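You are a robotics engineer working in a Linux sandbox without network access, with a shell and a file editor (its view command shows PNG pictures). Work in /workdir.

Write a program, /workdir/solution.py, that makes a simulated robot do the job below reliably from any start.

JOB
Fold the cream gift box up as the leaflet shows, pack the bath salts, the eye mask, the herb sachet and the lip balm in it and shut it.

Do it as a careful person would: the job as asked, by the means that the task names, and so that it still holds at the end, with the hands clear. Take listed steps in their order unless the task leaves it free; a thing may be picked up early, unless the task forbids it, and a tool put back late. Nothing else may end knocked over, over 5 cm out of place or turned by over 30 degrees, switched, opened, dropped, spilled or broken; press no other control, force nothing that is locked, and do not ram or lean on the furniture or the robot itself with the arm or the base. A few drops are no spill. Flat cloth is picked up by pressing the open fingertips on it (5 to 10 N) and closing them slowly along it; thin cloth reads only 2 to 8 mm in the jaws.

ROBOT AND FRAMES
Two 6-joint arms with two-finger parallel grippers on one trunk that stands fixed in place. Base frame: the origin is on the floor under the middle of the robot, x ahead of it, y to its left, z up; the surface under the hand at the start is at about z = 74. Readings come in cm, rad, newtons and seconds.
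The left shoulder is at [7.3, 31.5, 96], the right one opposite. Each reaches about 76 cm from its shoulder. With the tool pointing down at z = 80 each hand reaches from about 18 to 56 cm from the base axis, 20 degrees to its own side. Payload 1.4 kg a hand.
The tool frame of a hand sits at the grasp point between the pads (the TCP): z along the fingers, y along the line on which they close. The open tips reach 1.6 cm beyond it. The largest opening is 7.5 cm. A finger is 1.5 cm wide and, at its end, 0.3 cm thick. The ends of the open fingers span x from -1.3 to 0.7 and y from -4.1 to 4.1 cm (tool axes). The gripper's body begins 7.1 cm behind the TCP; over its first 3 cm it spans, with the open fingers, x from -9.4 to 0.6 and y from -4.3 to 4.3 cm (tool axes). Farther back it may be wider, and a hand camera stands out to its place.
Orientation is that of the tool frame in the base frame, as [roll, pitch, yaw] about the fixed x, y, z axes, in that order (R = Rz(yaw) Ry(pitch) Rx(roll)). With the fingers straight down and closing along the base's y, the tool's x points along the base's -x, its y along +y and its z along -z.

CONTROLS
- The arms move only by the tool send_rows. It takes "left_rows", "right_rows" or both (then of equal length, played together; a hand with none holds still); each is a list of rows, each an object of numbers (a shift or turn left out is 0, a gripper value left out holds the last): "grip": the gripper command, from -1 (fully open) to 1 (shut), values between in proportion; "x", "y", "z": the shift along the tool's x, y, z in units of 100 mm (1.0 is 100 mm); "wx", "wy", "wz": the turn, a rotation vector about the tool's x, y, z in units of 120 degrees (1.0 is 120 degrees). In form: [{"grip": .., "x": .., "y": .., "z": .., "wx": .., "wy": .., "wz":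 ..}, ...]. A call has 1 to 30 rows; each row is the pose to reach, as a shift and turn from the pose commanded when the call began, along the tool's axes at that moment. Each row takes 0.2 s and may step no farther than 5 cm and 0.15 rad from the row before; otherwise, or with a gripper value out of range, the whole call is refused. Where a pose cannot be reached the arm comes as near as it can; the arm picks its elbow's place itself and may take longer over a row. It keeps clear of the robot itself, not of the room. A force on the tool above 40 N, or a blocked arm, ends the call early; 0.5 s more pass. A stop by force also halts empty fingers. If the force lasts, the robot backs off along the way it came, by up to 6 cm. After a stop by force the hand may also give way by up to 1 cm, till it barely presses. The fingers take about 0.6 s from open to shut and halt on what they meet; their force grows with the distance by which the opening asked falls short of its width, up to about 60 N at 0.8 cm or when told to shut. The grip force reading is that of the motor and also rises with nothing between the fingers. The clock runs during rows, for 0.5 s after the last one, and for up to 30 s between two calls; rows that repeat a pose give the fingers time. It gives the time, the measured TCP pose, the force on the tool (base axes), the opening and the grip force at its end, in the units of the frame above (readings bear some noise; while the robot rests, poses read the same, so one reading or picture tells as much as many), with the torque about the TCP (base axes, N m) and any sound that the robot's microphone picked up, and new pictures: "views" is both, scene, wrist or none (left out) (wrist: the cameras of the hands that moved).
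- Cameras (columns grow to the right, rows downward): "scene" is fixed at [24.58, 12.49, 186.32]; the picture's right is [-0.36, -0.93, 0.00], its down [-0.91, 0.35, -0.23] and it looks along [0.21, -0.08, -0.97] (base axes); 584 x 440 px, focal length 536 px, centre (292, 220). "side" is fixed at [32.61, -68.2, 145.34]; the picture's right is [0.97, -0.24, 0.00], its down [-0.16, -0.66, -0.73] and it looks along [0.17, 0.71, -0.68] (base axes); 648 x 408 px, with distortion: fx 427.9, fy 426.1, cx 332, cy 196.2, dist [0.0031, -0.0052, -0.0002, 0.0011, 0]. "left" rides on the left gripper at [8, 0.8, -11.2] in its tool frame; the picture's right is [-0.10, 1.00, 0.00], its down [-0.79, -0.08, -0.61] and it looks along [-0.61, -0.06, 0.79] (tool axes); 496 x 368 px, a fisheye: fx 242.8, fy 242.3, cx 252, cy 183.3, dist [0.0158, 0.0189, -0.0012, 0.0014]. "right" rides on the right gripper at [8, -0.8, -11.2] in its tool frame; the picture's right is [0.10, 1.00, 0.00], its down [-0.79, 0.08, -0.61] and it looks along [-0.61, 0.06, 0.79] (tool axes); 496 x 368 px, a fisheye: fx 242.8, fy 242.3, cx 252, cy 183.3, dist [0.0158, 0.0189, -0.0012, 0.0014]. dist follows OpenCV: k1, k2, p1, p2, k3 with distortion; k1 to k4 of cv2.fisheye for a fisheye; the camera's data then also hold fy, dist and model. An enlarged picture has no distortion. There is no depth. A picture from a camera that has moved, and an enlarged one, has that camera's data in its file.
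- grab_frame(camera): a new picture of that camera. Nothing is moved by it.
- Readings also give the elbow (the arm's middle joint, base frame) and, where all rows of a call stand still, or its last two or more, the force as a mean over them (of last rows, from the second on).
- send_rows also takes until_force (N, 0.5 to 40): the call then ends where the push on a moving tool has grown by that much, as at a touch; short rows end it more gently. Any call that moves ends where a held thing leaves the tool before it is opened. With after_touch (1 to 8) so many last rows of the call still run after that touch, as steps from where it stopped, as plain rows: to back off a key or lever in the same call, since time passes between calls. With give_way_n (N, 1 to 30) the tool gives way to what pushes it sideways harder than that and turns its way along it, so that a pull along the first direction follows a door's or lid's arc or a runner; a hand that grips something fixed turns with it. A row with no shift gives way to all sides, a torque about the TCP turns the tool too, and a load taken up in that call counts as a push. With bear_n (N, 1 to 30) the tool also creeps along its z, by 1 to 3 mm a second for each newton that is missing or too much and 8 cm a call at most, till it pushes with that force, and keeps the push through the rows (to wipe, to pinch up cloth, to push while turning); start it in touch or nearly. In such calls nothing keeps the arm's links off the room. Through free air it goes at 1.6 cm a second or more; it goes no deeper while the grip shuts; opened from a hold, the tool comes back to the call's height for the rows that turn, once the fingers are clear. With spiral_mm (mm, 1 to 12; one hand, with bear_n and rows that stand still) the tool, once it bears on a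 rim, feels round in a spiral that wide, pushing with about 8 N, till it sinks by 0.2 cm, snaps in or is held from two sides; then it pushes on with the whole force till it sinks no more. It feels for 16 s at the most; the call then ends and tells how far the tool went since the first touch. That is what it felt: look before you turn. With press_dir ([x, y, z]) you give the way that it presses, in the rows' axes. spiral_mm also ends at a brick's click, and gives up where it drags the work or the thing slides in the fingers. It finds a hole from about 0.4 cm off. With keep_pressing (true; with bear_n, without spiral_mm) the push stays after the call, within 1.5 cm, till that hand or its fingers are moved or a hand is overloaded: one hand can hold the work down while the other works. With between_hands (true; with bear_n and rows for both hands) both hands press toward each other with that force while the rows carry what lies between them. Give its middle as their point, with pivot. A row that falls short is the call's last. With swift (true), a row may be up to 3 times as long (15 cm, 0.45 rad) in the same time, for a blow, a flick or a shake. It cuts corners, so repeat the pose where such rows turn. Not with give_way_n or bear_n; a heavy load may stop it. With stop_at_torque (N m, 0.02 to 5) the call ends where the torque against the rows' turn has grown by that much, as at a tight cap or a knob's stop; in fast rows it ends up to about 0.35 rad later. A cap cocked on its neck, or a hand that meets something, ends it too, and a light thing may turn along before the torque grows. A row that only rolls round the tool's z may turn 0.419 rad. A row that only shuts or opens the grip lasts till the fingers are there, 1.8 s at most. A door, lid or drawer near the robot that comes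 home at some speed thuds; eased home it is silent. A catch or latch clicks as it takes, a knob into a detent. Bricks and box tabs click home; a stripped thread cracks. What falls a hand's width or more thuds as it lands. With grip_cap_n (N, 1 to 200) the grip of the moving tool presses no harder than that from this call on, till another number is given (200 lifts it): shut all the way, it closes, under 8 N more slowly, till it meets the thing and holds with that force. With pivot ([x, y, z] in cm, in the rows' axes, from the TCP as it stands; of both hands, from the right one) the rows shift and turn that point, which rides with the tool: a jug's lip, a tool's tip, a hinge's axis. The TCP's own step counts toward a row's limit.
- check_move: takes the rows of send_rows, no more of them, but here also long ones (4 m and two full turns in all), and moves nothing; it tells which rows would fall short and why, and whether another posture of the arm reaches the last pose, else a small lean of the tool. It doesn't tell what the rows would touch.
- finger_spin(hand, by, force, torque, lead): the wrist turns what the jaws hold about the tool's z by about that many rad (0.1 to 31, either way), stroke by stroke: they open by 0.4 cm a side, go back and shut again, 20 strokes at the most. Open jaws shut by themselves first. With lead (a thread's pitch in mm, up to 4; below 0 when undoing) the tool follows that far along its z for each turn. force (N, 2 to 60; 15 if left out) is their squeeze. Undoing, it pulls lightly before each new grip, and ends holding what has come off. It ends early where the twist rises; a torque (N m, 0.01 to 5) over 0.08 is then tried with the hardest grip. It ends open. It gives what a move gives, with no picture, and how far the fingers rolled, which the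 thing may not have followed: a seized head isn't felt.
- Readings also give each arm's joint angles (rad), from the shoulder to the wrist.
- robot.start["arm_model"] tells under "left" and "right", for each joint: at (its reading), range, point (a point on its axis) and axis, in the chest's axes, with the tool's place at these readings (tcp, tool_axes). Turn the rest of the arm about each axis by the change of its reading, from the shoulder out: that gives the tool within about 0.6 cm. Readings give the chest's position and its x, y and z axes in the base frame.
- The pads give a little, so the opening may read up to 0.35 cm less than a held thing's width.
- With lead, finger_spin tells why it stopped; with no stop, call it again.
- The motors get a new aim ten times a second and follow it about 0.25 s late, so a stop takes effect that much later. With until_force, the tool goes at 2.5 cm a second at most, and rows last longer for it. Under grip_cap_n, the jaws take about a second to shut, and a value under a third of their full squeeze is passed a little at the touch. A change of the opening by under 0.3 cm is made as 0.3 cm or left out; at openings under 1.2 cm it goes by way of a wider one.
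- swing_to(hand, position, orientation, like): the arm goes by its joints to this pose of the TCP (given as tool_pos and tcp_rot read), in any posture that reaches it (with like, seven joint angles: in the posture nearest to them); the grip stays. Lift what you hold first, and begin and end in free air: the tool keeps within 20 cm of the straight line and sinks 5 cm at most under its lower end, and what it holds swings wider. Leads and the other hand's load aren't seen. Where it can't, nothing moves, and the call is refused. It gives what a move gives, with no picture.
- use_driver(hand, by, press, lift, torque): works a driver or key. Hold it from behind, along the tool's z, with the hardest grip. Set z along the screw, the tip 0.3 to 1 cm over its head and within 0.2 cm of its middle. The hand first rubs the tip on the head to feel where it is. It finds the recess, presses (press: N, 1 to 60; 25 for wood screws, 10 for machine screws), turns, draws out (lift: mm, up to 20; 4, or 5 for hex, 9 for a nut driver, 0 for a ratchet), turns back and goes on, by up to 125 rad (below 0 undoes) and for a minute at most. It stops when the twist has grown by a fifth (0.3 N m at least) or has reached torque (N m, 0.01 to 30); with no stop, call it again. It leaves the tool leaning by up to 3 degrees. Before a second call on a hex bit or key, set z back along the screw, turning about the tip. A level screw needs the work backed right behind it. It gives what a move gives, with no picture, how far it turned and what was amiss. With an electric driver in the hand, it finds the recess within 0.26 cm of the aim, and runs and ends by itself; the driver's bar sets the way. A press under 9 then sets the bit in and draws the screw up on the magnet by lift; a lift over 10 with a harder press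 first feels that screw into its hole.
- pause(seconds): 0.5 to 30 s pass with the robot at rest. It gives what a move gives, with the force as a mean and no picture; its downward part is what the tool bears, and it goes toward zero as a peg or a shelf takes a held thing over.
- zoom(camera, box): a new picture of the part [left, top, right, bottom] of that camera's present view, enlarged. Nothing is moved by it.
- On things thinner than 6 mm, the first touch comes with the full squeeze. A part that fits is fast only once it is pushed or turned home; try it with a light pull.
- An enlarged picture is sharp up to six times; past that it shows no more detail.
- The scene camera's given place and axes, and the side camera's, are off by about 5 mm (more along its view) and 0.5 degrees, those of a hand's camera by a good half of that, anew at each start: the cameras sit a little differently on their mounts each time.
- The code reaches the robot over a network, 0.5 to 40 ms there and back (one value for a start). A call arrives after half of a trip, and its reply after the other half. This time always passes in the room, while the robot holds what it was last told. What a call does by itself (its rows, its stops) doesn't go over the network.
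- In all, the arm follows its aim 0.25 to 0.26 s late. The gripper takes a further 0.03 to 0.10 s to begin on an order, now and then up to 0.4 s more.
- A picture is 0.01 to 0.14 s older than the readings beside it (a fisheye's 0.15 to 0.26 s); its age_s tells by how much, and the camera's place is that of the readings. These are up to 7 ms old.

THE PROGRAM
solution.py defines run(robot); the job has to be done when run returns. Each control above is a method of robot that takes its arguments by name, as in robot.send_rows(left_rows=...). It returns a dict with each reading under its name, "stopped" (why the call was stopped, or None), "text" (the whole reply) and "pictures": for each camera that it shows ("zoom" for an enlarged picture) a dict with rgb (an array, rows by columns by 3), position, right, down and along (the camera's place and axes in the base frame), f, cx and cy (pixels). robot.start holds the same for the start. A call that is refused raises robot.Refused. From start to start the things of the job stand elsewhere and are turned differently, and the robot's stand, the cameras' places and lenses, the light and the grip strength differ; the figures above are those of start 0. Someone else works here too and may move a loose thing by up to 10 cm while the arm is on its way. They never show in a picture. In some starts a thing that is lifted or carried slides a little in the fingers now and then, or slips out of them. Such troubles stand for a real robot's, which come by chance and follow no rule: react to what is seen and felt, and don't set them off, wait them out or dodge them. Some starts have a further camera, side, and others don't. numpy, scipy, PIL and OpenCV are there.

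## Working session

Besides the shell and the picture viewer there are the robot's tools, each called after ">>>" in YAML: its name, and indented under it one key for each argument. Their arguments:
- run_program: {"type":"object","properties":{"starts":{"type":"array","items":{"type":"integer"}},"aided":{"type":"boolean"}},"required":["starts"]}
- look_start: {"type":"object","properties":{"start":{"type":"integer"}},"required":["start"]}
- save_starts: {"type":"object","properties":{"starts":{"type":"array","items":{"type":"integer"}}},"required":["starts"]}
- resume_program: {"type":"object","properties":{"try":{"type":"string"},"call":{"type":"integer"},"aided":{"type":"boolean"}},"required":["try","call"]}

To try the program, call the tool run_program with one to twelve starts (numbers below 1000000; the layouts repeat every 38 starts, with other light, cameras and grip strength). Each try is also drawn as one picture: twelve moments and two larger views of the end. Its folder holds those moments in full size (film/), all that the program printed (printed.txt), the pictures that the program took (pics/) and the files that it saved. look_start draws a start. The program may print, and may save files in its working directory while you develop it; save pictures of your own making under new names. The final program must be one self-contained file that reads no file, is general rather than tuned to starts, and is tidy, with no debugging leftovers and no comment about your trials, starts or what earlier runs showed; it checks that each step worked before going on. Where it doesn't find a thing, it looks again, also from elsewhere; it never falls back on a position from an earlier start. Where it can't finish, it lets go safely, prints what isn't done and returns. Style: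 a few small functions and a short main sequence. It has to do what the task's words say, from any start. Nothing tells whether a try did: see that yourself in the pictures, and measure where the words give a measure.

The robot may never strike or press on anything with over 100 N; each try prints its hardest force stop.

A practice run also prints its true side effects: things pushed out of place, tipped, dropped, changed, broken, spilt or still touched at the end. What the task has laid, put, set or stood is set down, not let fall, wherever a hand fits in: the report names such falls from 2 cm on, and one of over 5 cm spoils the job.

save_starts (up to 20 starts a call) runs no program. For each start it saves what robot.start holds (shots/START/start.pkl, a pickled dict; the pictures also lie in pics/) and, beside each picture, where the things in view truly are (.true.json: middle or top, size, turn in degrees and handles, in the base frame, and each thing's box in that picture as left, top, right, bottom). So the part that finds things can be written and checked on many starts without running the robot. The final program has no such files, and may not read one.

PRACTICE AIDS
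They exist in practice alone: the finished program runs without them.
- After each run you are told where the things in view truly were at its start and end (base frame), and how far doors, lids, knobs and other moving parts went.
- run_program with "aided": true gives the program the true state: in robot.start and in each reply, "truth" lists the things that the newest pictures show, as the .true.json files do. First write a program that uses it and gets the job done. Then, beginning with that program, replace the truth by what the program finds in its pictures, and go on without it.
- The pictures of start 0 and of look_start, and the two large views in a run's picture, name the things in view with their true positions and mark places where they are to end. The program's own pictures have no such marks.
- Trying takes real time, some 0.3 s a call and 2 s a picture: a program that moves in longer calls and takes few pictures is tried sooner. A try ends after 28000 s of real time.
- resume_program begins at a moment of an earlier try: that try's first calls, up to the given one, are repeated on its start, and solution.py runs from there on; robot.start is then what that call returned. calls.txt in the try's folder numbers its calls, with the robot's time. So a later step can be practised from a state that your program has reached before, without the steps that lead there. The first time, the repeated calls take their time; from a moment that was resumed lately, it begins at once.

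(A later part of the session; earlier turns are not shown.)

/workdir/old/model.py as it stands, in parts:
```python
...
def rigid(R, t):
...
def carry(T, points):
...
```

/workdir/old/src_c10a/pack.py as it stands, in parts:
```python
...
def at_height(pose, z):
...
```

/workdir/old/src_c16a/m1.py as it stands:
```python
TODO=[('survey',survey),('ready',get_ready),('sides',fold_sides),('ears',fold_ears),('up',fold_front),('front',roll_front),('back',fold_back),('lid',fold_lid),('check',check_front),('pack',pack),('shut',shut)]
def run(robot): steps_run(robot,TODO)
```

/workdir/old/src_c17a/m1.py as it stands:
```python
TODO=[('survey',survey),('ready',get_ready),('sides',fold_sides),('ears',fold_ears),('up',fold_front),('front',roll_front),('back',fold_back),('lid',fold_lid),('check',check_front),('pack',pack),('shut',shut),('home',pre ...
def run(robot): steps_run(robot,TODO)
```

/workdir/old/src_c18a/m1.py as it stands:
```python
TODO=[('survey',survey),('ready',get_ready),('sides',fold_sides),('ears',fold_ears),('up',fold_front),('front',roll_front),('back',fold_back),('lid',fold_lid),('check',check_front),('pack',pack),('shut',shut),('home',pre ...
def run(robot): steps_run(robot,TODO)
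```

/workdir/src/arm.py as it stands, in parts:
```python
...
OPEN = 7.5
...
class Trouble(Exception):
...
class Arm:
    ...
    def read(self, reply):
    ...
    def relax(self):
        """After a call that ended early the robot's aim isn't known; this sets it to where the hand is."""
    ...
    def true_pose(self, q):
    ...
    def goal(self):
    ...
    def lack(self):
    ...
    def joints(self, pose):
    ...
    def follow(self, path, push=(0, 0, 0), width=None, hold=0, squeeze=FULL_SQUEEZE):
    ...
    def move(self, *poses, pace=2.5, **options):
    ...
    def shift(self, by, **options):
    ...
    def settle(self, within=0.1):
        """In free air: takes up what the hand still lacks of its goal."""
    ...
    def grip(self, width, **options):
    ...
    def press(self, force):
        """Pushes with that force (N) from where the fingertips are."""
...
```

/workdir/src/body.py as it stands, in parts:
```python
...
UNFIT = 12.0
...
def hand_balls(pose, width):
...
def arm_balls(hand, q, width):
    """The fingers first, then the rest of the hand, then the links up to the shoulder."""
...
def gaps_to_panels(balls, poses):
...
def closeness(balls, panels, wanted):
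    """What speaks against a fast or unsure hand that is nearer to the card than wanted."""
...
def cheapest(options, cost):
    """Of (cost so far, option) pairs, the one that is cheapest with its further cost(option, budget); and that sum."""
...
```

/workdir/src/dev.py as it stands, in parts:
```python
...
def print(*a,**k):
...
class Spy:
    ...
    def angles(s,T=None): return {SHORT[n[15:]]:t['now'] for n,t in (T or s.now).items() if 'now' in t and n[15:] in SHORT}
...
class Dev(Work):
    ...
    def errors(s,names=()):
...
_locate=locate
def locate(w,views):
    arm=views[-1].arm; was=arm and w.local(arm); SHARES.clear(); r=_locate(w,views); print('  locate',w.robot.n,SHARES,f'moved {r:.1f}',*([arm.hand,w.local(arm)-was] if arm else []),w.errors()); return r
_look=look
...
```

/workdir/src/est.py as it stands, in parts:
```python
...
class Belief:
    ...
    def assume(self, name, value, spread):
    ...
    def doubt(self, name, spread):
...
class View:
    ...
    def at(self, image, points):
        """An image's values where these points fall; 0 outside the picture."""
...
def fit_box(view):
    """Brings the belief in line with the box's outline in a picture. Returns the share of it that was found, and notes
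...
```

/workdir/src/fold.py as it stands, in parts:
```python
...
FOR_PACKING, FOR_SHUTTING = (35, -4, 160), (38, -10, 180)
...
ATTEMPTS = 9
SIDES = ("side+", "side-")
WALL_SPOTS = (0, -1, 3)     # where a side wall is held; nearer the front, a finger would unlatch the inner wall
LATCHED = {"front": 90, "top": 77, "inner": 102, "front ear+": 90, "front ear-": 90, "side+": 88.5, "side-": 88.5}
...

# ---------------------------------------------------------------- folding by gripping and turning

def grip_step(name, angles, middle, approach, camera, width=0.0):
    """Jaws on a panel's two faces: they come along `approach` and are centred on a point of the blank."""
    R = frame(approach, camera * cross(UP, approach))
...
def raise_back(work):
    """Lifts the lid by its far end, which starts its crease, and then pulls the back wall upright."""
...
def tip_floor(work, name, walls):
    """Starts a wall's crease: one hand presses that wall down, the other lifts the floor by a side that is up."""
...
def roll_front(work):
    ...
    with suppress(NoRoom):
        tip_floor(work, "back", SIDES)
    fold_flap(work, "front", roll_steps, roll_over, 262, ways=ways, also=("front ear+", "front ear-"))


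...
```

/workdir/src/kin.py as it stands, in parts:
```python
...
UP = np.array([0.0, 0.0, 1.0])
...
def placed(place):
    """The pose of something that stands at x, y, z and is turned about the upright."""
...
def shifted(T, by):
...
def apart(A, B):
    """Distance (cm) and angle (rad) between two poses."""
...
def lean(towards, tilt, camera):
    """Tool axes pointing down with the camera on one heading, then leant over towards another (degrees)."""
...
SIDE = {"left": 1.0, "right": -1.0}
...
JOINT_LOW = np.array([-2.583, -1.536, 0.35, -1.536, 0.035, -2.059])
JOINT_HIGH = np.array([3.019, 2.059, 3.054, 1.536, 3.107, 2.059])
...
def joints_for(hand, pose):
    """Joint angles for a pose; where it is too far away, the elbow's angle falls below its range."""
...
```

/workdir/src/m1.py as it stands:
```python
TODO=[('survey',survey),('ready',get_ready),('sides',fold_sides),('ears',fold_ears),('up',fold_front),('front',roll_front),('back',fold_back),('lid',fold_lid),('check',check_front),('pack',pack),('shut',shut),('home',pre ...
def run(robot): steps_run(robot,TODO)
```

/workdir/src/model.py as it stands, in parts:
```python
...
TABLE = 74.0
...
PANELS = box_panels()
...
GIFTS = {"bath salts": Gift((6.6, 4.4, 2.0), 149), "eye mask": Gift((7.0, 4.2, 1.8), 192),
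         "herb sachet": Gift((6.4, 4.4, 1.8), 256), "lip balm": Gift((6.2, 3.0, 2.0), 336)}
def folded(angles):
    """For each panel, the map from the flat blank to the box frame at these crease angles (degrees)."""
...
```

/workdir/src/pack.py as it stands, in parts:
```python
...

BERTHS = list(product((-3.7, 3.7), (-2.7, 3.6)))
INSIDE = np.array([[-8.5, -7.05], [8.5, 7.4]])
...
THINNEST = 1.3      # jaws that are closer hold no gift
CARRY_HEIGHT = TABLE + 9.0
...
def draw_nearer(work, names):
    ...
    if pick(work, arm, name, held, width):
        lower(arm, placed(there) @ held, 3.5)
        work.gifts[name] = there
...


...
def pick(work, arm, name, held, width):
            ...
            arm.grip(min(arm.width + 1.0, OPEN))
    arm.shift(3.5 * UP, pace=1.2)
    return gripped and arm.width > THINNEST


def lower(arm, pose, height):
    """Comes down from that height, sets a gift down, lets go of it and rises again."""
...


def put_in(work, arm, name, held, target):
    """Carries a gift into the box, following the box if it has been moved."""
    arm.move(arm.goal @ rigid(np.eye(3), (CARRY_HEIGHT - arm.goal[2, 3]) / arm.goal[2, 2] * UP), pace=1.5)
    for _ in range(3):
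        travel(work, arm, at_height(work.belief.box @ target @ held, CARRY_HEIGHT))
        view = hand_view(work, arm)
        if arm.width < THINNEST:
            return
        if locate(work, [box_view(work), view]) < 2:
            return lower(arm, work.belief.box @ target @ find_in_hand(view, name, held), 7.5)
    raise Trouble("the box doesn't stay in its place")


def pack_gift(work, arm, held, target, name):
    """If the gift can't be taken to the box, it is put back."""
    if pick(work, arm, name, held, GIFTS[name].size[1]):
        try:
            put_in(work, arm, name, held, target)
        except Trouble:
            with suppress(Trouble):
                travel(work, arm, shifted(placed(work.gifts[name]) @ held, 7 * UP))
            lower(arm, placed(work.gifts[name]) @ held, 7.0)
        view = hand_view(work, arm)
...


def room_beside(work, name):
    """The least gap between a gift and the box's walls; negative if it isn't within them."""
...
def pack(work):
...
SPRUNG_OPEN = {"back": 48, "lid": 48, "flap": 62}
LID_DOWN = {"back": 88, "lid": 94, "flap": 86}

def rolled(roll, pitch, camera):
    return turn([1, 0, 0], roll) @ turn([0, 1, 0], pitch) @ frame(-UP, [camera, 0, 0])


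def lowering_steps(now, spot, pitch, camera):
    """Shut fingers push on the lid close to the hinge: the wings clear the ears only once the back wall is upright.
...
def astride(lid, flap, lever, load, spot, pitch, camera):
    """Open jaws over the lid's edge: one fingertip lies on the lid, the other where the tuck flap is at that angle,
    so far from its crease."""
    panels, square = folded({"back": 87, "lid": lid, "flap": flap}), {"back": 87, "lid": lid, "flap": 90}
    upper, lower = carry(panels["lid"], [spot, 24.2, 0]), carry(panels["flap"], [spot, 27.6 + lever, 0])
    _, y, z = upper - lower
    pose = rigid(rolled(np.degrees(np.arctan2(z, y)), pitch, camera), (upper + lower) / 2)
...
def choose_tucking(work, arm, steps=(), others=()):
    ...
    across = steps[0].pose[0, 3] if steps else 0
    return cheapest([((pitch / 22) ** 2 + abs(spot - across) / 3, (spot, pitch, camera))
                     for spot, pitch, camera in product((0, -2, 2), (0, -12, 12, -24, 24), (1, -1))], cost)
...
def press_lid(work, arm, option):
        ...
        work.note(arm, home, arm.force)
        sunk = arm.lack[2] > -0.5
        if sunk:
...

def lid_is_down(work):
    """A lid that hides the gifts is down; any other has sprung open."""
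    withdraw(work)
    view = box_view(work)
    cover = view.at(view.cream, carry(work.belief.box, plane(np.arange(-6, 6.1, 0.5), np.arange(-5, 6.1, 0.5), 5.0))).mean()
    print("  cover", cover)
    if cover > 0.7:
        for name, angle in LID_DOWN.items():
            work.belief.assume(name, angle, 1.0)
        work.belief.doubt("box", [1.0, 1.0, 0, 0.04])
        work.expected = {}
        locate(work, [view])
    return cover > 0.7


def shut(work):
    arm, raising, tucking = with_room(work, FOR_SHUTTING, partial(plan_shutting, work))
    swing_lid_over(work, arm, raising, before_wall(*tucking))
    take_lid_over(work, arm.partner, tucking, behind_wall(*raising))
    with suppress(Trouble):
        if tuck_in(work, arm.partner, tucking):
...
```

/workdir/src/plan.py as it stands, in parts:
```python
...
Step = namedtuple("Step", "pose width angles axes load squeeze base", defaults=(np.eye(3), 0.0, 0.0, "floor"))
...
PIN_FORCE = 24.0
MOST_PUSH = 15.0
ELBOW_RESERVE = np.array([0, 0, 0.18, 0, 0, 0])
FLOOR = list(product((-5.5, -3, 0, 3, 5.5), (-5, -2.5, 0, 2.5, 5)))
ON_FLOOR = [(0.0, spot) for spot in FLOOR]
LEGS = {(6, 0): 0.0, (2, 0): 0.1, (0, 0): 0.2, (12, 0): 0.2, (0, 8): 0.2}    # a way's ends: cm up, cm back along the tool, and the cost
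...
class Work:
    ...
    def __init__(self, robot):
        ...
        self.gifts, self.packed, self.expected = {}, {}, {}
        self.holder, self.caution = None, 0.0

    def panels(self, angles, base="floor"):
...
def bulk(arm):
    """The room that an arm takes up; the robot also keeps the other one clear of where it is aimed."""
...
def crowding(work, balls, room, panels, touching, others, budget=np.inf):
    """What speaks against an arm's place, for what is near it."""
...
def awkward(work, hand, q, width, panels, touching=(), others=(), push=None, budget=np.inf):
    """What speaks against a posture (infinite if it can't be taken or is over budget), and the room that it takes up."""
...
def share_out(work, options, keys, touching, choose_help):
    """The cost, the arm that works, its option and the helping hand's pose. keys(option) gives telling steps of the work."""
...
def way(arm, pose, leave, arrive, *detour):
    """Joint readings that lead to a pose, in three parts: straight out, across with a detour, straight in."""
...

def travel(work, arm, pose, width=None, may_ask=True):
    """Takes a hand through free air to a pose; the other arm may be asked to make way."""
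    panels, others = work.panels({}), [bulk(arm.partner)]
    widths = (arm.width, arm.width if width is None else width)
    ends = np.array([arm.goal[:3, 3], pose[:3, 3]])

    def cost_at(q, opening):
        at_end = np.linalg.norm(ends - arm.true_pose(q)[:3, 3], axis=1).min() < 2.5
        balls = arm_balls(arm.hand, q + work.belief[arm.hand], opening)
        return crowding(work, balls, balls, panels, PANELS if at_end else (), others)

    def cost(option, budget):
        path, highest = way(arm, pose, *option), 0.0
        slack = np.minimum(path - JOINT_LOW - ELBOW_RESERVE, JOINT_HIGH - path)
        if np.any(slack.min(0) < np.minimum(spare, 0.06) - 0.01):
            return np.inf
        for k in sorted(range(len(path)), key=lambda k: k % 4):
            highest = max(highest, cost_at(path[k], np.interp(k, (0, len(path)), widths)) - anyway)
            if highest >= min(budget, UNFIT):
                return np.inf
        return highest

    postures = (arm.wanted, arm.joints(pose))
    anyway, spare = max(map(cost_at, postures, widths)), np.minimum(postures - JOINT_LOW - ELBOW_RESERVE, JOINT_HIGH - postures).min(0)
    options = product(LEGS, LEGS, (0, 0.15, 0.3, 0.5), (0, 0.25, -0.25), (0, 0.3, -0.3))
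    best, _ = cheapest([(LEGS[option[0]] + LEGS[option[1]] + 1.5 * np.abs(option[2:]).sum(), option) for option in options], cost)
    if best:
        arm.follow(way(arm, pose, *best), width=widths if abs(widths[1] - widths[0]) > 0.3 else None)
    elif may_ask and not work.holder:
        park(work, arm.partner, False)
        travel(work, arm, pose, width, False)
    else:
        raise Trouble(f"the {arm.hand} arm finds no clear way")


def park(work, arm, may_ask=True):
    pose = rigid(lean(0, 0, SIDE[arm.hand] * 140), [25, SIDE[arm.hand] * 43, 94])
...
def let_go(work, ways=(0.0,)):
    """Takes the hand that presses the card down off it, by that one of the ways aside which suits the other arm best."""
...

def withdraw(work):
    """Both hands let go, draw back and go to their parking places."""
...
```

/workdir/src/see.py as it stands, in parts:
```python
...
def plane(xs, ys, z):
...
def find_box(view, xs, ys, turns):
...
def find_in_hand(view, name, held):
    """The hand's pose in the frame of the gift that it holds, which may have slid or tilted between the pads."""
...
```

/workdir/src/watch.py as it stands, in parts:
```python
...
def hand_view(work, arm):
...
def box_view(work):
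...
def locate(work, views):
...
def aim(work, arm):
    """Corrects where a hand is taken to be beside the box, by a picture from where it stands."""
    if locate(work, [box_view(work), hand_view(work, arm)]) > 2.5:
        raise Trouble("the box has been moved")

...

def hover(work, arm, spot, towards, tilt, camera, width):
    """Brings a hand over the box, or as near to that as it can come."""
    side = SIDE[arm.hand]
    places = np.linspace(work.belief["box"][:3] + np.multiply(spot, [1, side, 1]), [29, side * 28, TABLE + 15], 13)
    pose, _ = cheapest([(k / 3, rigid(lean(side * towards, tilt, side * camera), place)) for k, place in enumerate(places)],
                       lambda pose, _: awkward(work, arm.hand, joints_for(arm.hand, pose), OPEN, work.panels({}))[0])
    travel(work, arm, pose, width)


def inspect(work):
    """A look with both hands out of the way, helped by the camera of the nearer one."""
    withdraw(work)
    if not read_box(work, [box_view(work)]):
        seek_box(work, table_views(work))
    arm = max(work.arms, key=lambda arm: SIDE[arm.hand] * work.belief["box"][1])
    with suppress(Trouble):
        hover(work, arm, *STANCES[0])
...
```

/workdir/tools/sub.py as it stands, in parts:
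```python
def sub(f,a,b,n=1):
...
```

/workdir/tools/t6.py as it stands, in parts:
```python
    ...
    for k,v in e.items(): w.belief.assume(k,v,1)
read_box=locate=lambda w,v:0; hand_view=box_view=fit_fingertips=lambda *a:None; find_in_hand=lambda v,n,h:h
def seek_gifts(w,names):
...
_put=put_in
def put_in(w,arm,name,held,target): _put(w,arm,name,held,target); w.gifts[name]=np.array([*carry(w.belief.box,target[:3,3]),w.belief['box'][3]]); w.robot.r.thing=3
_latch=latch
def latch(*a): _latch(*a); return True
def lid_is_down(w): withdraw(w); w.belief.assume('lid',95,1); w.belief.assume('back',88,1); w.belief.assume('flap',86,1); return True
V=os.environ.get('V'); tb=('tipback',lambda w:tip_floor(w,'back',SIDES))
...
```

```bash
cd /workdir && export OMP_NUM_THREADS=1 OPENBLAS_NUM_THREADS=1 && sed -n 26,36p src/model.py && python3 - <<'E'
exec(open('/workdir/tools/sub.py').read())
redef('plan.py','travel','''def travel(work, arm, pose, width=None, may_ask=True):
    """Takes a hand through free air to a pose, giving the card a wide berth; the other arm may be asked to make way."""
    panels, others = work.panels({}), [bulk(arm.partner)]
    widths = (arm.width, arm.width if width is None else width)
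    ends = np.array([arm.goal[:3, 3], pose[:3, 3]])

    def cost_at(q, opening, unavoidable=0.0, crossing=False):
        from_end = np.linalg.norm(ends - arm.true_pose(q)[:3, 3], axis=1).min()
        balls = arm_balls(arm.hand, q + work.belief[arm.hand], opening)
        cost = max(0.0, crowding(work, balls, balls, panels, PANELS if from_end < 2.5 else (), others) - unavoidable)
        return cost + closeness(balls, panels, min(0.7 * from_end, BERTH)) if crossing else cost

    def cost(option, budget):
        out, across, down = way(arm, pose, *option)
        path, highest = out + across + down, 0.0
        slack = np.minimum(path - JOINT_LOW - ELBOW_RESERVE, JOINT_HIGH - path)
        if np.any(slack.min(0) < np.minimum(spare, 0.06) - 0.01):
            return np.inf
        for k in sorted(range(len(path)), key=lambda k: k % 4):
            highest = max(highest, cost_at(path[k], np.interp(k, (0, len(path)), widths), anyway, 0 <= k - len(out) < len(across)))
            if highest >= min(budget, UNFIT):
                return np.inf
        return highest

    postures = (arm.wanted, arm.joints(pose))
    anyway, spare = max(map(cost_at, postures, widths)), np.minimum(postures - JOINT_LOW - ELBOW_RESERVE, JOINT_HIGH - postures).min(0)
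    options = product(LEGS, LEGS, (0, 0.15, 0.3, 0.5), (0, 0.25, -0.25), (0, 0.3, -0.3))
    best, _ = cheapest([(LEGS[option[0]] + LEGS[option[1]] + 1.5 * np.abs(option[2:]).sum(), option) for option in options], cost)
    if best:
        arm.follow(sum(way(arm, pose, *best), []), width=widths if abs(widths[1] - widths[0]) > 0.3 else None)
    elif may_ask and not work.holder:
        park(work, arm.partner, False)
        travel(work, arm, pose, width, False)
    else:
        raise Trouble(f"the {arm.hand} arm finds no clear way")
''')
sub('plan.py','min(0.7 * from_end, BERTH)','min(0.7 * from_end, WIDE_GAP)')
sub('plan.py','''MOST_PUSH = 15.0
''','''MOST_PUSH = 15.0
WIDE_GAP = 4.5
''')
# carried gift
sub('plan.py','''        self.holder, self.caution = None, 0.0
''','''        self.holder, self.carried, self.caution = None, None, 0.0
''')
src=open('/workdir/src/pack.py').read()
i=src.index('def lower('); j=src.index('def put_in(')
open('/workdir/src/pack.py','w').write(src[:i]+src[j:])
redef('plan.py','withdraw','''def set_down(work, arm, pose, height):
    """Comes down from that height, sets a gift down, lets go of it and rises again."""
    arm.move(shifted(pose, height * UP), shifted(pose, 3 * UP), pace=1.0)
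    arm.settle(0.15)
    arm.move(shifted(pose, 0.8 * UP), pace=0.5)
    arm.settle(0.15)
    arm.move(pose, pace=0.4, push=-1.5 * UP, hold=1)
    arm.press(0 * UP)
    arm.grip(min(arm.width + 1.3, OPEN), hold=1)
    work.carried = None
    arm.shift(height * UP, pace=1.2)


def put_back(work):
    """A gift that is still in a hand goes back to where it was taken."""
    if work.carried:
        arm, pose = work.carried
        with suppress(Trouble):
            travel(work, arm, shifted(pose, 3.5 * UP))
        set_down(work, arm, pose, 3.5)


def withdraw(work):
    """Both hands let go, draw back and go to their parking places."""
    put_back(work)
    arms, work.holder = sorted(work.arms, key=lambda arm: arm is work.holder), None
    for arm in arms:
        if gaps_to_panels(hand_balls(arm.pose, arm.width), work.panels({})).min() < 5:
            with suppress(Trouble):
                arm.follow([arm.q] * 3, width=arm.width + 2.3 if 0.1 < arm.width < 2.2 else None)
                arm.move(arm.goal @ rigid(np.eye(3), -4 * UP), pace=1.0)
            arm.relax()
    for arm in arms + arms[:1]:
        with suppress(Trouble):
            park(work, arm, False)
''')
sub('pack.py','''        lower(arm, placed(there) @ held, 3.5)''','''        set_down(work, arm, placed(there) @ held, 3.5)''')
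sub('pack.py','''    arm.shift(3.5 * UP, pace=1.2)
    return gripped and arm.width > THINNEST
''','''    work.carried = (arm, pose) if gripped else None
    arm.shift(3.5 * UP, pace=1.2)
    return still_held(work, arm)


def still_held(work, arm):
    if arm.width < THINNEST:
        work.carried = None
    return bool(work.carried)
''')
redef('pack.py','put_in','''def put_in(work, arm, name, held, target):
    """Carries a gift into the box, following the box if it has been moved."""
    with suppress(Trouble):
        arm.move(arm.goal @ rigid(np.eye(3), (CARRY_HEIGHT - arm.goal[2, 3]) / arm.goal[2, 2] * UP), pace=1.5)
    for _ in range(3):
        travel(work, arm, at_height(work.belief.box @ target @ held, CARRY_HEIGHT))
        view = hand_view(work, arm)
        if not still_held(work, arm):
            return
        if locate(work, [box_view(work), view]) < 2:
            return set_down(work, arm, work.belief.box @ target @ find_in_hand(view, name, held), 7.5)
    raise Trouble("the box doesn't stay in its place")
''')
redef('pack.py','pack_gift','''def pack_gift(work, arm, held, target, name):
    if pick(work, arm, name, held, GIFTS[name].size[1]):
        put_in(work, arm, name, held, target)
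        view = hand_view(work, arm)
        locate(work, [box_view(work), view])
        see_gift(work, view, name)
        if room_beside(work, name) < -0.5:
            seek_gifts(work, [name])
''')
sub('pack.py','(-2.7, 3.6)))','(-2.8, 3.1)))')
# tucking
sub('pack.py','''    so far from its crease."""
    panels''','''    so far from its crease. The jaws stay too far apart to pinch the lid."""
    panels''')
sub('pack.py','''    upper, lower = carry(panels["lid"], [spot, 24.2, 0]), carry(panels["flap"], [spot, 27.6 + lever, 0])
''','''    upper = carry(panels["lid"], [spot, min(21.6 + 0.9 * lever, 24.2), 0])
    lower = carry(panels["flap"], [spot, 27.6 + lever, 0])
''')
sub('pack.py','''[((pitch / 22) ** 2 + abs(spot - across) / 3, (spot, pitch, camera))''','''[((pitch / (22 if pitch * camera > 0 else 16)) ** 2 + abs(spot - across) / 3, (spot, pitch, camera))''')
sub('pack.py','sunk = arm.lack[2] > -0.5','sunk = arm.lack[2] > -0.3 - force / 28')
redef('pack.py','lid_is_down','''def lid_is_down(work):
    """Whether the box has a shut one's outline, and its lid hides the gifts."""
    withdraw(work)
    view, belief = box_view(work), work.belief
    before = belief.x.copy(), belief.P.copy()
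    for name, angle in LID_DOWN.items():
        belief.assume(name, angle, 1.0)
    belief.doubt("box", [1.0, 1.0, 0, 0.04])
    lid = plane(np.arange(-6, 6.1, 0.5), np.arange(-5, 6.1, 0.5), 5.0)
    if locate(work, [view], 0.7) < 5 and view.at(view.cream, carry(belief.box, lid)).mean() > 0.7:
        work.expected = {}
        return True
    (belief.x, belief.P), work.expected = before, dict(SPRUNG_OPEN)
    return False
''')
# seeing
redef('watch.py','locate','''def locate(work, views, least=0.0):
    """Fits the box to pictures, and searches the first one if it isn't where it was. Returns how far it has moved;
    that is infinite if it isn't found, or less than the least share of its outline is."""
    belief = work.belief
    belief.doubt("box", [0.2, 0.2, 0, 0.015])
    (x, y, _, yaw), was, before = belief["box"], belief.box, (belief.x.copy(), belief.P.copy())
    shares = [fit_box(view) for view in views]
    for enough, near, turns in ((0.85, np.arange(-3, 4), (-6, 0, 6)), (0.65, np.arange(-12, 13, 2), range(-30, 31, 10))):
        if np.mean(shares) < enough:
            so_far, (belief.x, belief.P) = (shares, belief.x, belief.P), map(np.copy, before)
            belief.assume("box", find_box(views[0], x + near, y + near, np.degrees(yaw) + turns), [1.0, 1.0, 0.05, 0.06])
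            shares = [fit_box(view) for view in views]
            if np.mean(shares) < np.mean(so_far[0]) + 0.1:
                shares, belief.x, belief.P = so_far
    return np.dot(apart(was, belief.box), (1, 12)) if shares[0] > 0.3 and np.mean(shares) > least else np.inf
''')
sub('watch.py','''hand_view(work, arm)]) > 2.5:
        raise Trouble("the box has been moved")''','''hand_view(work, arm)], 0.53) > 2.5:
        raise Trouble("the box isn't as it was left")''')
redef('watch.py','hover','''def hover(work, arm, spot, towards, tilt, camera, width):
    """Brings a hand over the box, or as near to that as it can come."""
    def cost(pose, budget):
        panels = work.panels({})
        return awkward(work, arm.hand, joints_for(arm.hand, pose), OPEN, panels)[0] + 3 * closeness(hand_balls(pose, OPEN), panels, WIDE_GAP)

    side = SIDE[arm.hand]
    places = np.linspace(work.belief["box"][:3] + np.multiply(spot, [1, side, 1]), [29, side * 28, TABLE + 15], 13)
    pose, _ = cheapest([(k / 3 + up / 6, rigid(lean(side * towards, tilt, side * camera), place + up * UP))
                        for (k, place), up in product(enumerate(places), (0, 5, 10))], cost)
    travel(work, arm, pose, width)
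''')
sub('watch.py','''    arm = max(work.arms, key=lambda arm: SIDE[arm.hand] * work.belief["box"][1])
''','''    lid_up = work.belief.angles["back"] + work.belief.angles["lid"] > 30
    arm = max(work.arms, key=lambda arm: SIDE[arm.hand] * carry(work.belief.box, [0, -25 * lid_up, 0])[1])
''')
sub('watch.py','''helped by the camera of the nearer one."""''','''helped by the camera of the one that gets over the box best."""''')
# ears
src=open('/workdir/src/pack.py').read()
i=src.index('def rolled('); j=src.index('def lowering_steps(')
open('/workdir/src/pack.py','w').write(src[:i]+src[j:])
sub('fold.py','''

# ---------------------------------------------------------------- folding by gripping and turning
''','''

'''+src[i:j]+'''def nudge_steps(name, now, option):
    """Shut fingers come down behind a back ear, push it inward, and rise again."""
    point = [np.sign(PANELS[name][3][0][0]) * 11.8, 11.2, -0.3]
    return [Step(rigid(rolled(*option), carry(folded({**now, name: angle})[name], point) + up * UP), 0.0, {name: max(angle, now[name])})
            for angle, up in ((50, 3.0), (50, 0.2), (75, 0), (92, 0), (106, 0), (84, 0), (78, 3.0))]


def square_ears(work):
    """Nudges the back ears inward unless they are seen to stand square; one that sticks out blocks the back wall."""
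    options = [(((roll + 10) / 25) ** 2 + (pitch / 30) ** 2, (roll, pitch, camera))
               for roll, pitch, camera in product((-10, 5, -25), (0, 15, -15, 30, -30), (1, -1))]
    let_go(work)
    withdraw(work)
    work.expected = dict.fromkeys(BACK_EARS, 74)
    look(work)
    for name in BACK_EARS:
        if work.belief.angles[name] < 78 or work.caution:
            cost, arm, option, _ = share_out(work, options, partial(nudge_steps, name, work.belief.angles), (name,), None)
            if cost < UNFIT:
                steps = nudge_steps(name, work.belief.angles, option)
                travel(work, arm, work.belief.box @ steps[0].pose, 0)
                aim(work, arm)
                arm.move(*[work.belief.box @ step.pose for step in steps], pace=0.6)
                work.belief.assume(name, 82, 3.0)
                work.belief.doubt("box", [0.7, 0.7, 0, 0.04])
                locate(work, [box_view(work), hand_view(work, arm)])


# ---------------------------------------------------------------- folding by gripping and turning
''')
sub('fold.py','''SIDES = ("side+", "side-")
''','''SIDES, BACK_EARS = ("side+", "side-"), ("back ear+", "back ear-")
''')
sub('fold.py','''        tip_floor(work, "back", SIDES)
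    raise_back(work)''','''        tip_floor(work, "back", SIDES)
    square_ears(work)
    raise_back(work)''')
sub('pack.py','''def shut(work):
    arm, raising''','''def shut(work):
    with_room(work, FOR_SHUTTING, partial(plan_shutting, work))
    if work.belief.angles["back"] < 30:
        square_ears(work)
    arm, raising''')
E
python3 tools/dup.py; sed -i 's/^read_box=locate=lambda w,v:0/read_box=locate=lambda w,v,l=0:0/' tools/t6.py; grep -n "_locate" src/dev.py | cut -c1-80; sed -i 's/^def locate(w,views):/def locate(w,views,*a):/; s/r=_locate(w,views)/r=_locate(w,views,*a)/' src/dev.py; time python3 tools/t6.py 0 23
```

```text
    for s, tag in ((1, "+"), (-1, "-")):
        for name, parent, at, out, outline in (
            ("side", "floor", (8.65, 0), (1, 0), [(8.65, -7.57), (13.5, -7.57), (13.5, 7.57), (8.65, 7.57)]),
            ("front ear", "side" + tag, (0, -7.57), (0, -1),
             [(8.95, -7.57), (8.95, -13.45), (12.28, -13.45), (13.3, -11.43), (13.3, -7.57)]),
            ("back ear", "side" + tag, (0, 7.57), (0, 1),
             [(8.95, 7.57), (13.28, 7.57), (13.28, 11.2), (12.26, 13.17), (8.95, 13.17)]),
            ("wing", "lid", (8.2, 0), (1, 0), [(8.2, 13.44), (8.95, 13.6), (9.75, 14.12), (10.6, 15.05), (11.4, 16.25),
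                                               (12.22, 17.88), (12.22, 25.25), (8.2, 26.86)]),
        ):
            panels[name + tag] = (parent, (s * at[0], at[1]), (s * out[0], out[1]), [(s * x, y) for x, y in outline])
twice ['Step']
unused ['SLOTS', 'Work', 'persist', 'survey', 'get_ready', 'fold_sides', 'fold_ears', 'fold_front', 'fold_back', 'fold_lid', 'check_front', 'pack', 'shut', 'press_home']
unused methods []
unused attrs {'area', '__doc__'}
61:_locate=locate
63:    arm=views[-1].arm; was=arm and w.local(arm); SHARES.clear(); r=_locate(w,
START 0 [ 48.  -4. 182.] edge 29 /sides /sides /ears /up /front /lid END 544 1126 40
START 23 [ 54. -23. 165.] edge 34 /sides /up /front /lid END 527 1060 44
real	0m44.675s
user	1m22.944s
sys	0m0.253s
```

```bash
cd /workdir && export OMP_NUM_THREADS=1 OPENBLAS_NUM_THREADS=1 && python3 - <<'E'
exec(open('/workdir/tools/sub.py').read())
sub('pack.py','''    with_room(work, FOR_SHUTTING, partial(plan_shutting, work))
    if work.belief.angles["back"] < 30:
        square_ears(work)
''','''    square_ears(work)
''')
sub('fold.py','''    let_go(work)
    withdraw(work)
    work.expected = dict.fromkeys(BACK_EARS, 74)''','''    if work.belief.angles["back"] > 30:
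        return
    let_go(work)
    withdraw(work)
    work.expected = dict.fromkeys(BACK_EARS, 74)''')
E
cat >> src/dev.py <<'E'
_sq=square_ears
def square_ears(w): print('  square',w.robot.n); _sq(w); print('  squared',w.robot.n,w.errors(BACK_EARS))
E
time timeout 570 python3 tools/t6.py 1 2 3 4 8 11 13 16 18 22 24 26 28 31 33 36 37; for s in 1 2 3 4 8 11 13 16 18 22 24 26 28 31 33 36 37; do sed -n '/  square /,/  squared/p' /tmp/dry$s.txt | awk '/plan/{printf "%s%s ",$2,substr($(NF-3),1,1)} /squared/{printf "| "}'; echo -n " ;; "; done
```

```text
START 1 [ 48.  -2. 158.] edge 25 /sides /ears /up /front /lid END 560 1149 51
START 2 [ 36. -14. 196.] edge 24 /front /lid END 527 1094 37
START 3 [ 48. -34. 163.] edge 28 /sides /sides /front /front /lid /lid END 554 1133 48
START 4 [ 52.  -7. 156.] edge 33 /sides /ears /up /front /lid END 542 1100 47
START 8 [ 29.  -6. 177.] edge 18 /sides /sides /ears /up /front /lid /shut END 571 1190 177
START 11 [ 33. -11. 165.] edge 18 /sides /front /lid END 526 1092 41
START 13 [ 44.  -9. 183.] edge 29 /sides /sides /ears /up /front /lid END 565 1149 52
START 16 [ 46. -15. 173.] edge 34 /sides /sides /front /lid END 524 1068 57
START 18 [ 47. -21. 196.] edge 34 /sides /sides /up /front /lid END 546 1142 61
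START 22 [ 43.  -2. 170.] edge 28 /sides /sides /ears /up /front /lid END 543 1121 65
START 24 [ 54. -24. 148.] edge 39 /sides /sides /ears /up /front /front /back /lid /lid END 599 1200 88
START 26 [ 51. -19. 146.] edge 33 /sides /ears /up /front /lid END 525 1071 46
START 28 [ 47.  -4. 174.] edge 29 /sides /sides /ears /up /front /lid END 544 1117 54
START 31 [ 53. -18.  39.] edge 29 /sides /sides /up /lid /lid END 553 1099 58
START 33 [ 46. -23. 184.] edge 29 /sides /sides /ears /up /front /lid END 556 1148 47
START 36 [ 46.  -3. 163.] edge 33 /sides /ears /up /front /lid END 524 1070 48
0.01 0.11 | 0.01 0.11 |  ;; 0.01 0.11 | 0.01 0.11 |  ;; 0.01 0.11 | 0.01 0.11 |  ;; 0.01 0.11 | 0.01 0.11 |  ;; 0.01 0.11 | 0.01 0.0- |  ;; 0.01 0.11 | 0.01 0.11 |  ;; 0.01 0.11 | 0.01 0.11 |  ;; 0.01 0.11 | 0.01 0.11 |  ;; 0.01 0.11 | 0.01 0.11 |  ;; 0.01 0.11 | 0.01 0.11 |  ;; 0.01 0.21 | 0.01 0.11 |  ;; 0.01 0.11 | 0.01 0.11 |  ;; 0.01 0.11 | 0.01 0.11 |  ;; 0.2- 0.1- | 0.01 0.11 |  ;; 0.01 0.11 | 0.01 0.11 |  ;; 0.01 0.11 | 0.01 0.11 |  ;;  ;; 
real	9m30.014s
user	0m0.357s
sys	0m0.189s
```

```bash
cd /workdir && export OMP_NUM_THREADS=1 OPENBLAS_NUM_THREADS=1 && sed -n '/^shut/,$p' /tmp/dry8.txt | grep plan | cut -c1-100 | awk 'NR<6 || NR%15==0' ; python3 tools/mk.py m1.py
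```

```text
  plan 0.0 at [ 42.    -9.   110.01] left (-10, 0, 1) pin stay 0.0s
  plan 0.0 at [ 42.    -9.   110.01] right (-10, 0, -1) pin stay 0.1s
  plan 2.0 at [ 38.   -10.   180.01] right (0, 12, 1) pin (0, 24, 1) 0.7s
  plan 2.0 at [ 38.   -10.   180.01] right (0, 12, 1) pin (0, 24, 1) 0.6s
```

>>> run_program:
  starts: [418,431,441,442,420,423,424,425,427,430,433,449]
  aided: true

```text
start 418: the program ran to its end; ended at 1368 s after 770 calls; force stops 0; side effects: none; picture: runs/105_start418/film.png
truly, at the start (base frame, cm): cream gift box middle [47.1, -4.6, 74.1], turned -178.0 degrees; bath salts middle [42.9, 35.1, 76.2], turned -132.0 degrees; cream gift box inside top [47.1, -4.8, 74.3], turned -178.0 degrees; eye mask middle [47.9, 29.4, 76.1], turned -137.0 degrees; herb sachet middle [58.7, 18.6, 76.1], turned -138.0 degrees; lip balm middle [53.6, 24.3, 76.2], turned -131.0 degrees; cream gift box right side middle [36.0, -4.9, 74.1], turned to 0.0 degrees (shut 90.0, open 0.0); cream gift box right front ear middle [35.7, 5.6, 74.1], turned to -0.0 degrees (shut 90.0, open 0.0); cream gift box right back ear middle [36.3, -15.2, 74.1], turned to 0.0 degrees (shut 90.0, open 0.0); cream gift box front wall middle [46.8, 5.8, 74.1], turned to -0.0 degrees (shut 90.0, open 0.0); cream gift box back wall middle [47.4, -15.0, 74.1], turned to -0.0 degrees (shut 90.0, open 0.0); gift board middle [50.9, 27.0, 74.6], turned -135.0 degrees; cream gift box wall top middle [46.7, 8.6, 74.1], turned to -0.0 degrees (shut 90.0, open 0.0); cream gift box inner wall middle [46.7, 11.3, 74.1], turned to 0.0 degrees (shut 90.0, open 0.0); cream gift box right lid wing middle [37.6, -25.4, 74.1], turned to 0.0 degrees (shut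 90.0, open 0.0); cream gift box lid middle [47.6, -24.8, 74.1], turned to 0.0 degrees (shut 90.0, open 0.0)
truly, at the end (base frame, cm): cream gift box middle [42.4, -8.4, 74.1], turned 148.0 degrees; cream gift box inside top [42.3, -8.5, 74.3], turned 148.0 degrees; eye mask middle [47.1, -7.7, 75.2], turned 148.0 degrees; herb sachet middle [43.4, -12.9, 75.2], turned 148.0 degrees; lip balm middle [37.4, -9.2, 75.3], turned 147.0 degrees; cream gift box back wall middle [38.2, -15.2, 76.6], turned to 87.6 degrees (shut 90.0, open 0.0); cream gift box left back ear middle [43.4, -18.0, 76.6], turned to 89.5 degrees (shut 90.0, open 0.0); cream gift box right back ear middle [33.4, -11.7, 76.6], turned to 89.5 degrees (shut 90.0, open 0.0); gift board middle [50.9, 27.0, 74.6], turned -135.0 degrees; cream gift box lid middle [42.0, -9.0, 78.7], turned to 95.0 degrees (shut 90.0, open 0.0); cream gift box left lid wing middle [49.1, -13.2, 76.8], turned to 88.9 degrees (shut 90.0, open 0.0); cream gift box left side middle [49.8, -13.0, 76.6], turned to 89.7 degrees (shut 90.0, open 0.0); cream gift box right lid wing middle [35.1, -4.4, 76.8], turned to 87.9 degrees (shut 90.0, open 0.0); cream gift box right side middle [35.1, -3.8, 76.6], turned to 89.7 degrees (shut 90.0, open 0.0)
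truly, parts that move: cream gift box right side turns from 90 (shut) to 0 (open) degrees: 0 at the start, -0.1 to 139.1 on the way, 89.7 at the end; cream gift box right front ear turns from 90 (shut) to 0 (open) degrees: -0 at the start, -9.5 to 150.5 on the way, 89.6 at the end; cream gift box right back ear turns from 90 (shut) to 0 (open) degrees: 0 at the start, -9.5 to 147.6 on the way, 89.5 at the end; cream gift box front wall turns from 90 (shut) to 0 (open) degrees: -0 at the start, -5.7 to 90.5 on the way, 89.5 at the end; cream gift box back wall turns from 90 (shut) to 0 (open) degrees: -0 at the start, -1.7 to 90.5 on the way, 87.6 at the end; cream gift box wall top turns from 90 (shut) to 0 (open) degrees: -0 at the start, -0.3 to 81.3 on the way, 80.7 at the end; cream gift box inner wall turns from 90 (shut) to 0 (open) degrees: 0 at the start, 0 to 130.7 on the way, 98.3 at the end; cream gift box right lid wing turns from 90 (shut) to 0 (open) degrees: 0 at the start, -0.2 to 148.5 on the way, 87.9 at the end
== survey 0 t=0
== ready 29 t=50
== sides 158 t=241
== ears 275 t=483
== up 356 t=633
== front 469 t=831
== back 505 t=902
== lid 583 t=1078
== check 583 t=1078
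== pack 684 t=1225
== shut 758 t=1339
== home 770 t=1368

start 431: the program ran to its end; ended at 1355 s after 809 calls; force stops 0; side effects: none; picture: runs/105_start431/film.png
truly, at the start (base frame, cm): cream gift box middle [43.2, -8.8, 74.1], turned -178.0 degrees; bath salts middle [74.2, 24.4, 76.2], turned 116.0 degrees; cream gift box inside top [43.2, -9.0, 74.3], turned -178.0 degrees; eye mask middle [67.0, 21.8, 76.1], turned 111.0 degrees; herb sachet middle [53.1, 15.7, 76.1], turned 110.0 degrees; lip balm middle [60.2, 18.4, 76.2], turned 117.0 degrees; cream gift box right side middle [32.1, -9.2, 74.1], turned to 0.0 degrees (shut 90.0, open 0.0); cream gift box right front ear middle [31.7, 1.3, 74.1], turned to -0.0 degrees (shut 90.0, open 0.0); cream gift box right back ear middle [32.4, -19.5, 74.1], turned to 0.0 degrees (shut 90.0, open 0.0); cream gift box front wall middle [42.8, 1.5, 74.1], turned to -0.0 degrees (shut 90.0, open 0.0); cream gift box back wall middle [43.5, -19.2, 74.1], turned to -0.0 degrees (shut 90.0, open 0.0); cream gift box wall top middle [42.7, 4.3, 74.1], turned to -0.0 degrees (shut 90.0, open 0.0); cream gift box inner wall middle [42.6, 7.1, 74.1], turned to 0.0 degrees (shut 90.0, open 0.0); cream gift box right lid wing middle [33.8, -29.7, 74.1], turned to 0.0 degrees (shut 90.0, open 0.0); cream gift box left side middle [54.3, -8.4, 74.1], turned to 0.0 degrees (shut 90.0, open 0.0); cream gift box lid middle [43.9, -29.0, 74.1], turned to 0.0 degrees (shut 90.0, open 0.0)
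truly, at the end (base frame, cm): cream gift box middle [43.1, -8.4, 74.1], turned 143.0 degrees; bath salts middle [48.0, -7.9, 75.3], turned 143.0 degrees; cream gift box inside top [43.0, -8.5, 74.3], turned 143.0 degrees; eye mask middle [42.3, -3.8, 75.2], turned 143.0 degrees; herb sachet middle [37.9, -8.6, 75.2], turned 143.0 degrees; lip balm middle [44.6, -13.4, 75.3], turned 143.0 degrees; cream gift box left back ear middle [43.2, -18.0, 76.6], turned to 89.4 degrees (shut 90.0, open 0.0); cream gift box back wall middle [38.3, -14.8, 76.6], turned to 87.6 degrees (shut 90.0, open 0.0); cream gift box right back ear middle [33.8, -10.8, 76.6], turned to 89.4 degrees (shut 90.0, open 0.0); cream gift box lid middle [42.7, -9.0, 78.7], turned to 95.0 degrees (shut 90.0, open 0.0); cream gift box left lid wing middle [49.4, -13.8, 76.8], turned to 88.9 degrees (shut 90.0, open 0.0); cream gift box left side middle [50.0, -13.7, 76.6], turned to 89.7 degrees (shut 90.0, open 0.0); cream gift box right lid wing middle [36.3, -3.8, 76.8], turned to 87.9 degrees (shut 90.0, open 0.0); cream gift box right side middle [36.2, -3.1, 76.6], turned to 89.7 degrees (shut 90.0, open 0.0)
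truly, parts that move: cream gift box right side turns from 90 (shut) to 0 (open) degrees: 0 at the start, 0 to 136.7 on the way, 89.7 at the end; cream gift box right front ear turns from 90 (shut) to 0 (open) degrees: -0 at the start, -4.4 to 148.5 on the way, 89.6 at the end; cream gift box right back ear turns from 90 (shut) to 0 (open) degrees: 0 at the start, -4.4 to 145.3 on the way, 89.4 at the end; cream gift box front wall turns from 90 (shut) to 0 (open) degrees: -0 at the start, -5.2 to 90.6 on the way, 89.5 at the end; cream gift box back wall turns from 90 (shut) to 0 (open) degrees: -0 at the start, -1.7 to 90.5 on the way, 87.6 at the end; cream gift box wall top turns from 90 (shut) to 0 (open) degrees: -0 at the start, -0.2 to 82 on the way, 81.7 at the end; cream gift box inner wall turns from 90 (shut) to 0 (open) degrees: 0 at the start, 0 to 121.1 on the way, 97.4 at the end; cream gift box right lid wing turns from 90 (shut) to 0 (open) degrees: 0 at the start, 0 to 148.3 on the way, 87.9 at the end
== survey 0 t=0
== ready 29 t=48
== sides 173 t=249
== ears 293 t=501
== up 347 t=590
== front 448 t=758
== back 481 t=824
== lid 556 t=992
== check 556 t=992
== pack 722 t=1212
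== shut 797 t=1327
== home 809 t=1355

start 441: the program ran to its end; ended at 1324 s after 780 calls; force stops 0; side effects: none; picture: runs/105_start441/film.png
truly, at the start (base frame, cm): cream gift box middle [53.4, -23.9, 74.1], turned 165.0 degrees; bath salts middle [68.0, 2.0, 76.2], turned 13.0 degrees; cream gift box inside top [53.3, -24.1, 74.3], turned 165.0 degrees; eye mask middle [67.1, 9.5, 76.1], turned 8.0 degrees; herb sachet middle [64.4, 24.5, 76.1], turned 7.0 degrees; lip balm middle [65.3, 16.9, 76.2], turned 14.0 degrees; cream gift box right side middle [42.6, -21.1, 74.1], turned to 0.0 degrees (shut 90.0, open 0.0); cream gift box right front ear middle [45.3, -10.9, 74.1], turned to -0.0 degrees (shut 90.0, open 0.0); cream gift box right back ear middle [40.0, -31.0, 74.1], turned to 0.0 degrees (shut 90.0, open 0.0); cream gift box front wall middle [56.0, -13.9, 74.1], turned to -0.0 degrees (shut 90.0, open 0.0); cream gift box wall top middle [56.7, -11.2, 74.1], turned to -0.0 degrees (shut 90.0, open 0.0); cream gift box back wall middle [50.7, -33.9, 74.1], turned to -0.0 degrees (shut 90.0, open 0.0); cream gift box right lid wing middle [38.4, -41.2, 74.1], turned to 0.0 degrees (shut 90.0, open 0.0); cream gift box inner wall middle [57.4, -8.5, 74.1], turned to 0.0 degrees (shut 90.0, open 0.0); cream gift box lid middle [48.2, -43.5, 74.1], turned to 0.0 degrees (shut 90.0, open 0.0); cream gift box left side middle [64.1, -26.7, 74.1], turned to 0.0 degrees (shut 90.0, open 0.0)
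truly, at the end (base frame, cm): cream gift box middle [42.6, -9.9, 74.1], turned 142.0 degrees; bath salts middle [41.2, -5.1, 75.3], turned -38.0 degrees; cream gift box inside top [42.5, -10.0, 74.3], turned 142.0 degrees; eye mask middle [37.7, -10.2, 75.2], turned -40.0 degrees; herb sachet middle [43.4, -14.5, 75.2], turned -38.0 degrees; lip balm middle [47.5, -9.6, 75.3], turned -37.0 degrees; cream gift box left back ear middle [42.6, -19.5, 76.6], turned to 89.4 degrees (shut 90.0, open 0.0); cream gift box back wall middle [37.7, -16.2, 76.6], turned to 87.6 degrees (shut 90.0, open 0.0); cream gift box right back ear middle [33.3, -12.2, 76.6], turned to 89.6 degrees (shut 90.0, open 0.0); cream gift box lid middle [42.2, -10.4, 78.7], turned to 95.0 degrees (shut 90.0, open 0.0); cream gift box left lid wing middle [48.9, -15.3, 76.8], turned to 88.8 degrees (shut 90.0, open 0.0); cream gift box left side middle [49.5, -15.2, 76.6], turned to 89.7 degrees (shut 90.0, open 0.0); cream gift box right lid wing middle [35.9, -5.2, 76.8], turned to 88.7 degrees (shut 90.0, open 0.0); cream gift box right side middle [35.8, -4.5, 76.6], turned to 89.7 degrees (shut 90.0, open 0.0)
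truly, parts that move: cream gift box right side turns from 90 (shut) to 0 (open) degrees: 0 at the start, 0 to 138.9 on the way, 89.7 at the end; cream gift box right front ear turns from 90 (shut) to 0 (open) degrees: -0 at the start, -9.1 to 146 on the way, 89.6 at the end; cream gift box right back ear turns from 90 (shut) to 0 (open) degrees: 0 at the start, -9.1 to 153 on the way, 89.6 at the end; cream gift box front wall turns from 90 (shut) to 0 (open) degrees: -0 at the start, -7.4 to 90.5 on the way, 89.5 at the end; cream gift box wall top turns from 90 (shut) to 0 (open) degrees: -0 at the start, -0.3 to 80.4 on the way, 80 at the end; cream gift box back wall turns from 90 (shut) to 0 (open) degrees: -0 at the start, -4.2 to 90.5 on the way, 87.6 at the end; cream gift box right lid wing turns from 90 (shut) to 0 (open) degrees: 0 at the start, 0 to 152.9 on the way, 88.7 at the end; cream gift box inner wall turns from 90 (shut) to 0 (open) degrees: 0 at the start, 0 to 121 on the way, 99 at the end
== survey 0 t=0
== ready 29 t=46
== sides 164 t=258
== ears 277 t=489
== up 328 t=576
== front 428 t=745
== back 462 t=813
== lid 536 t=984
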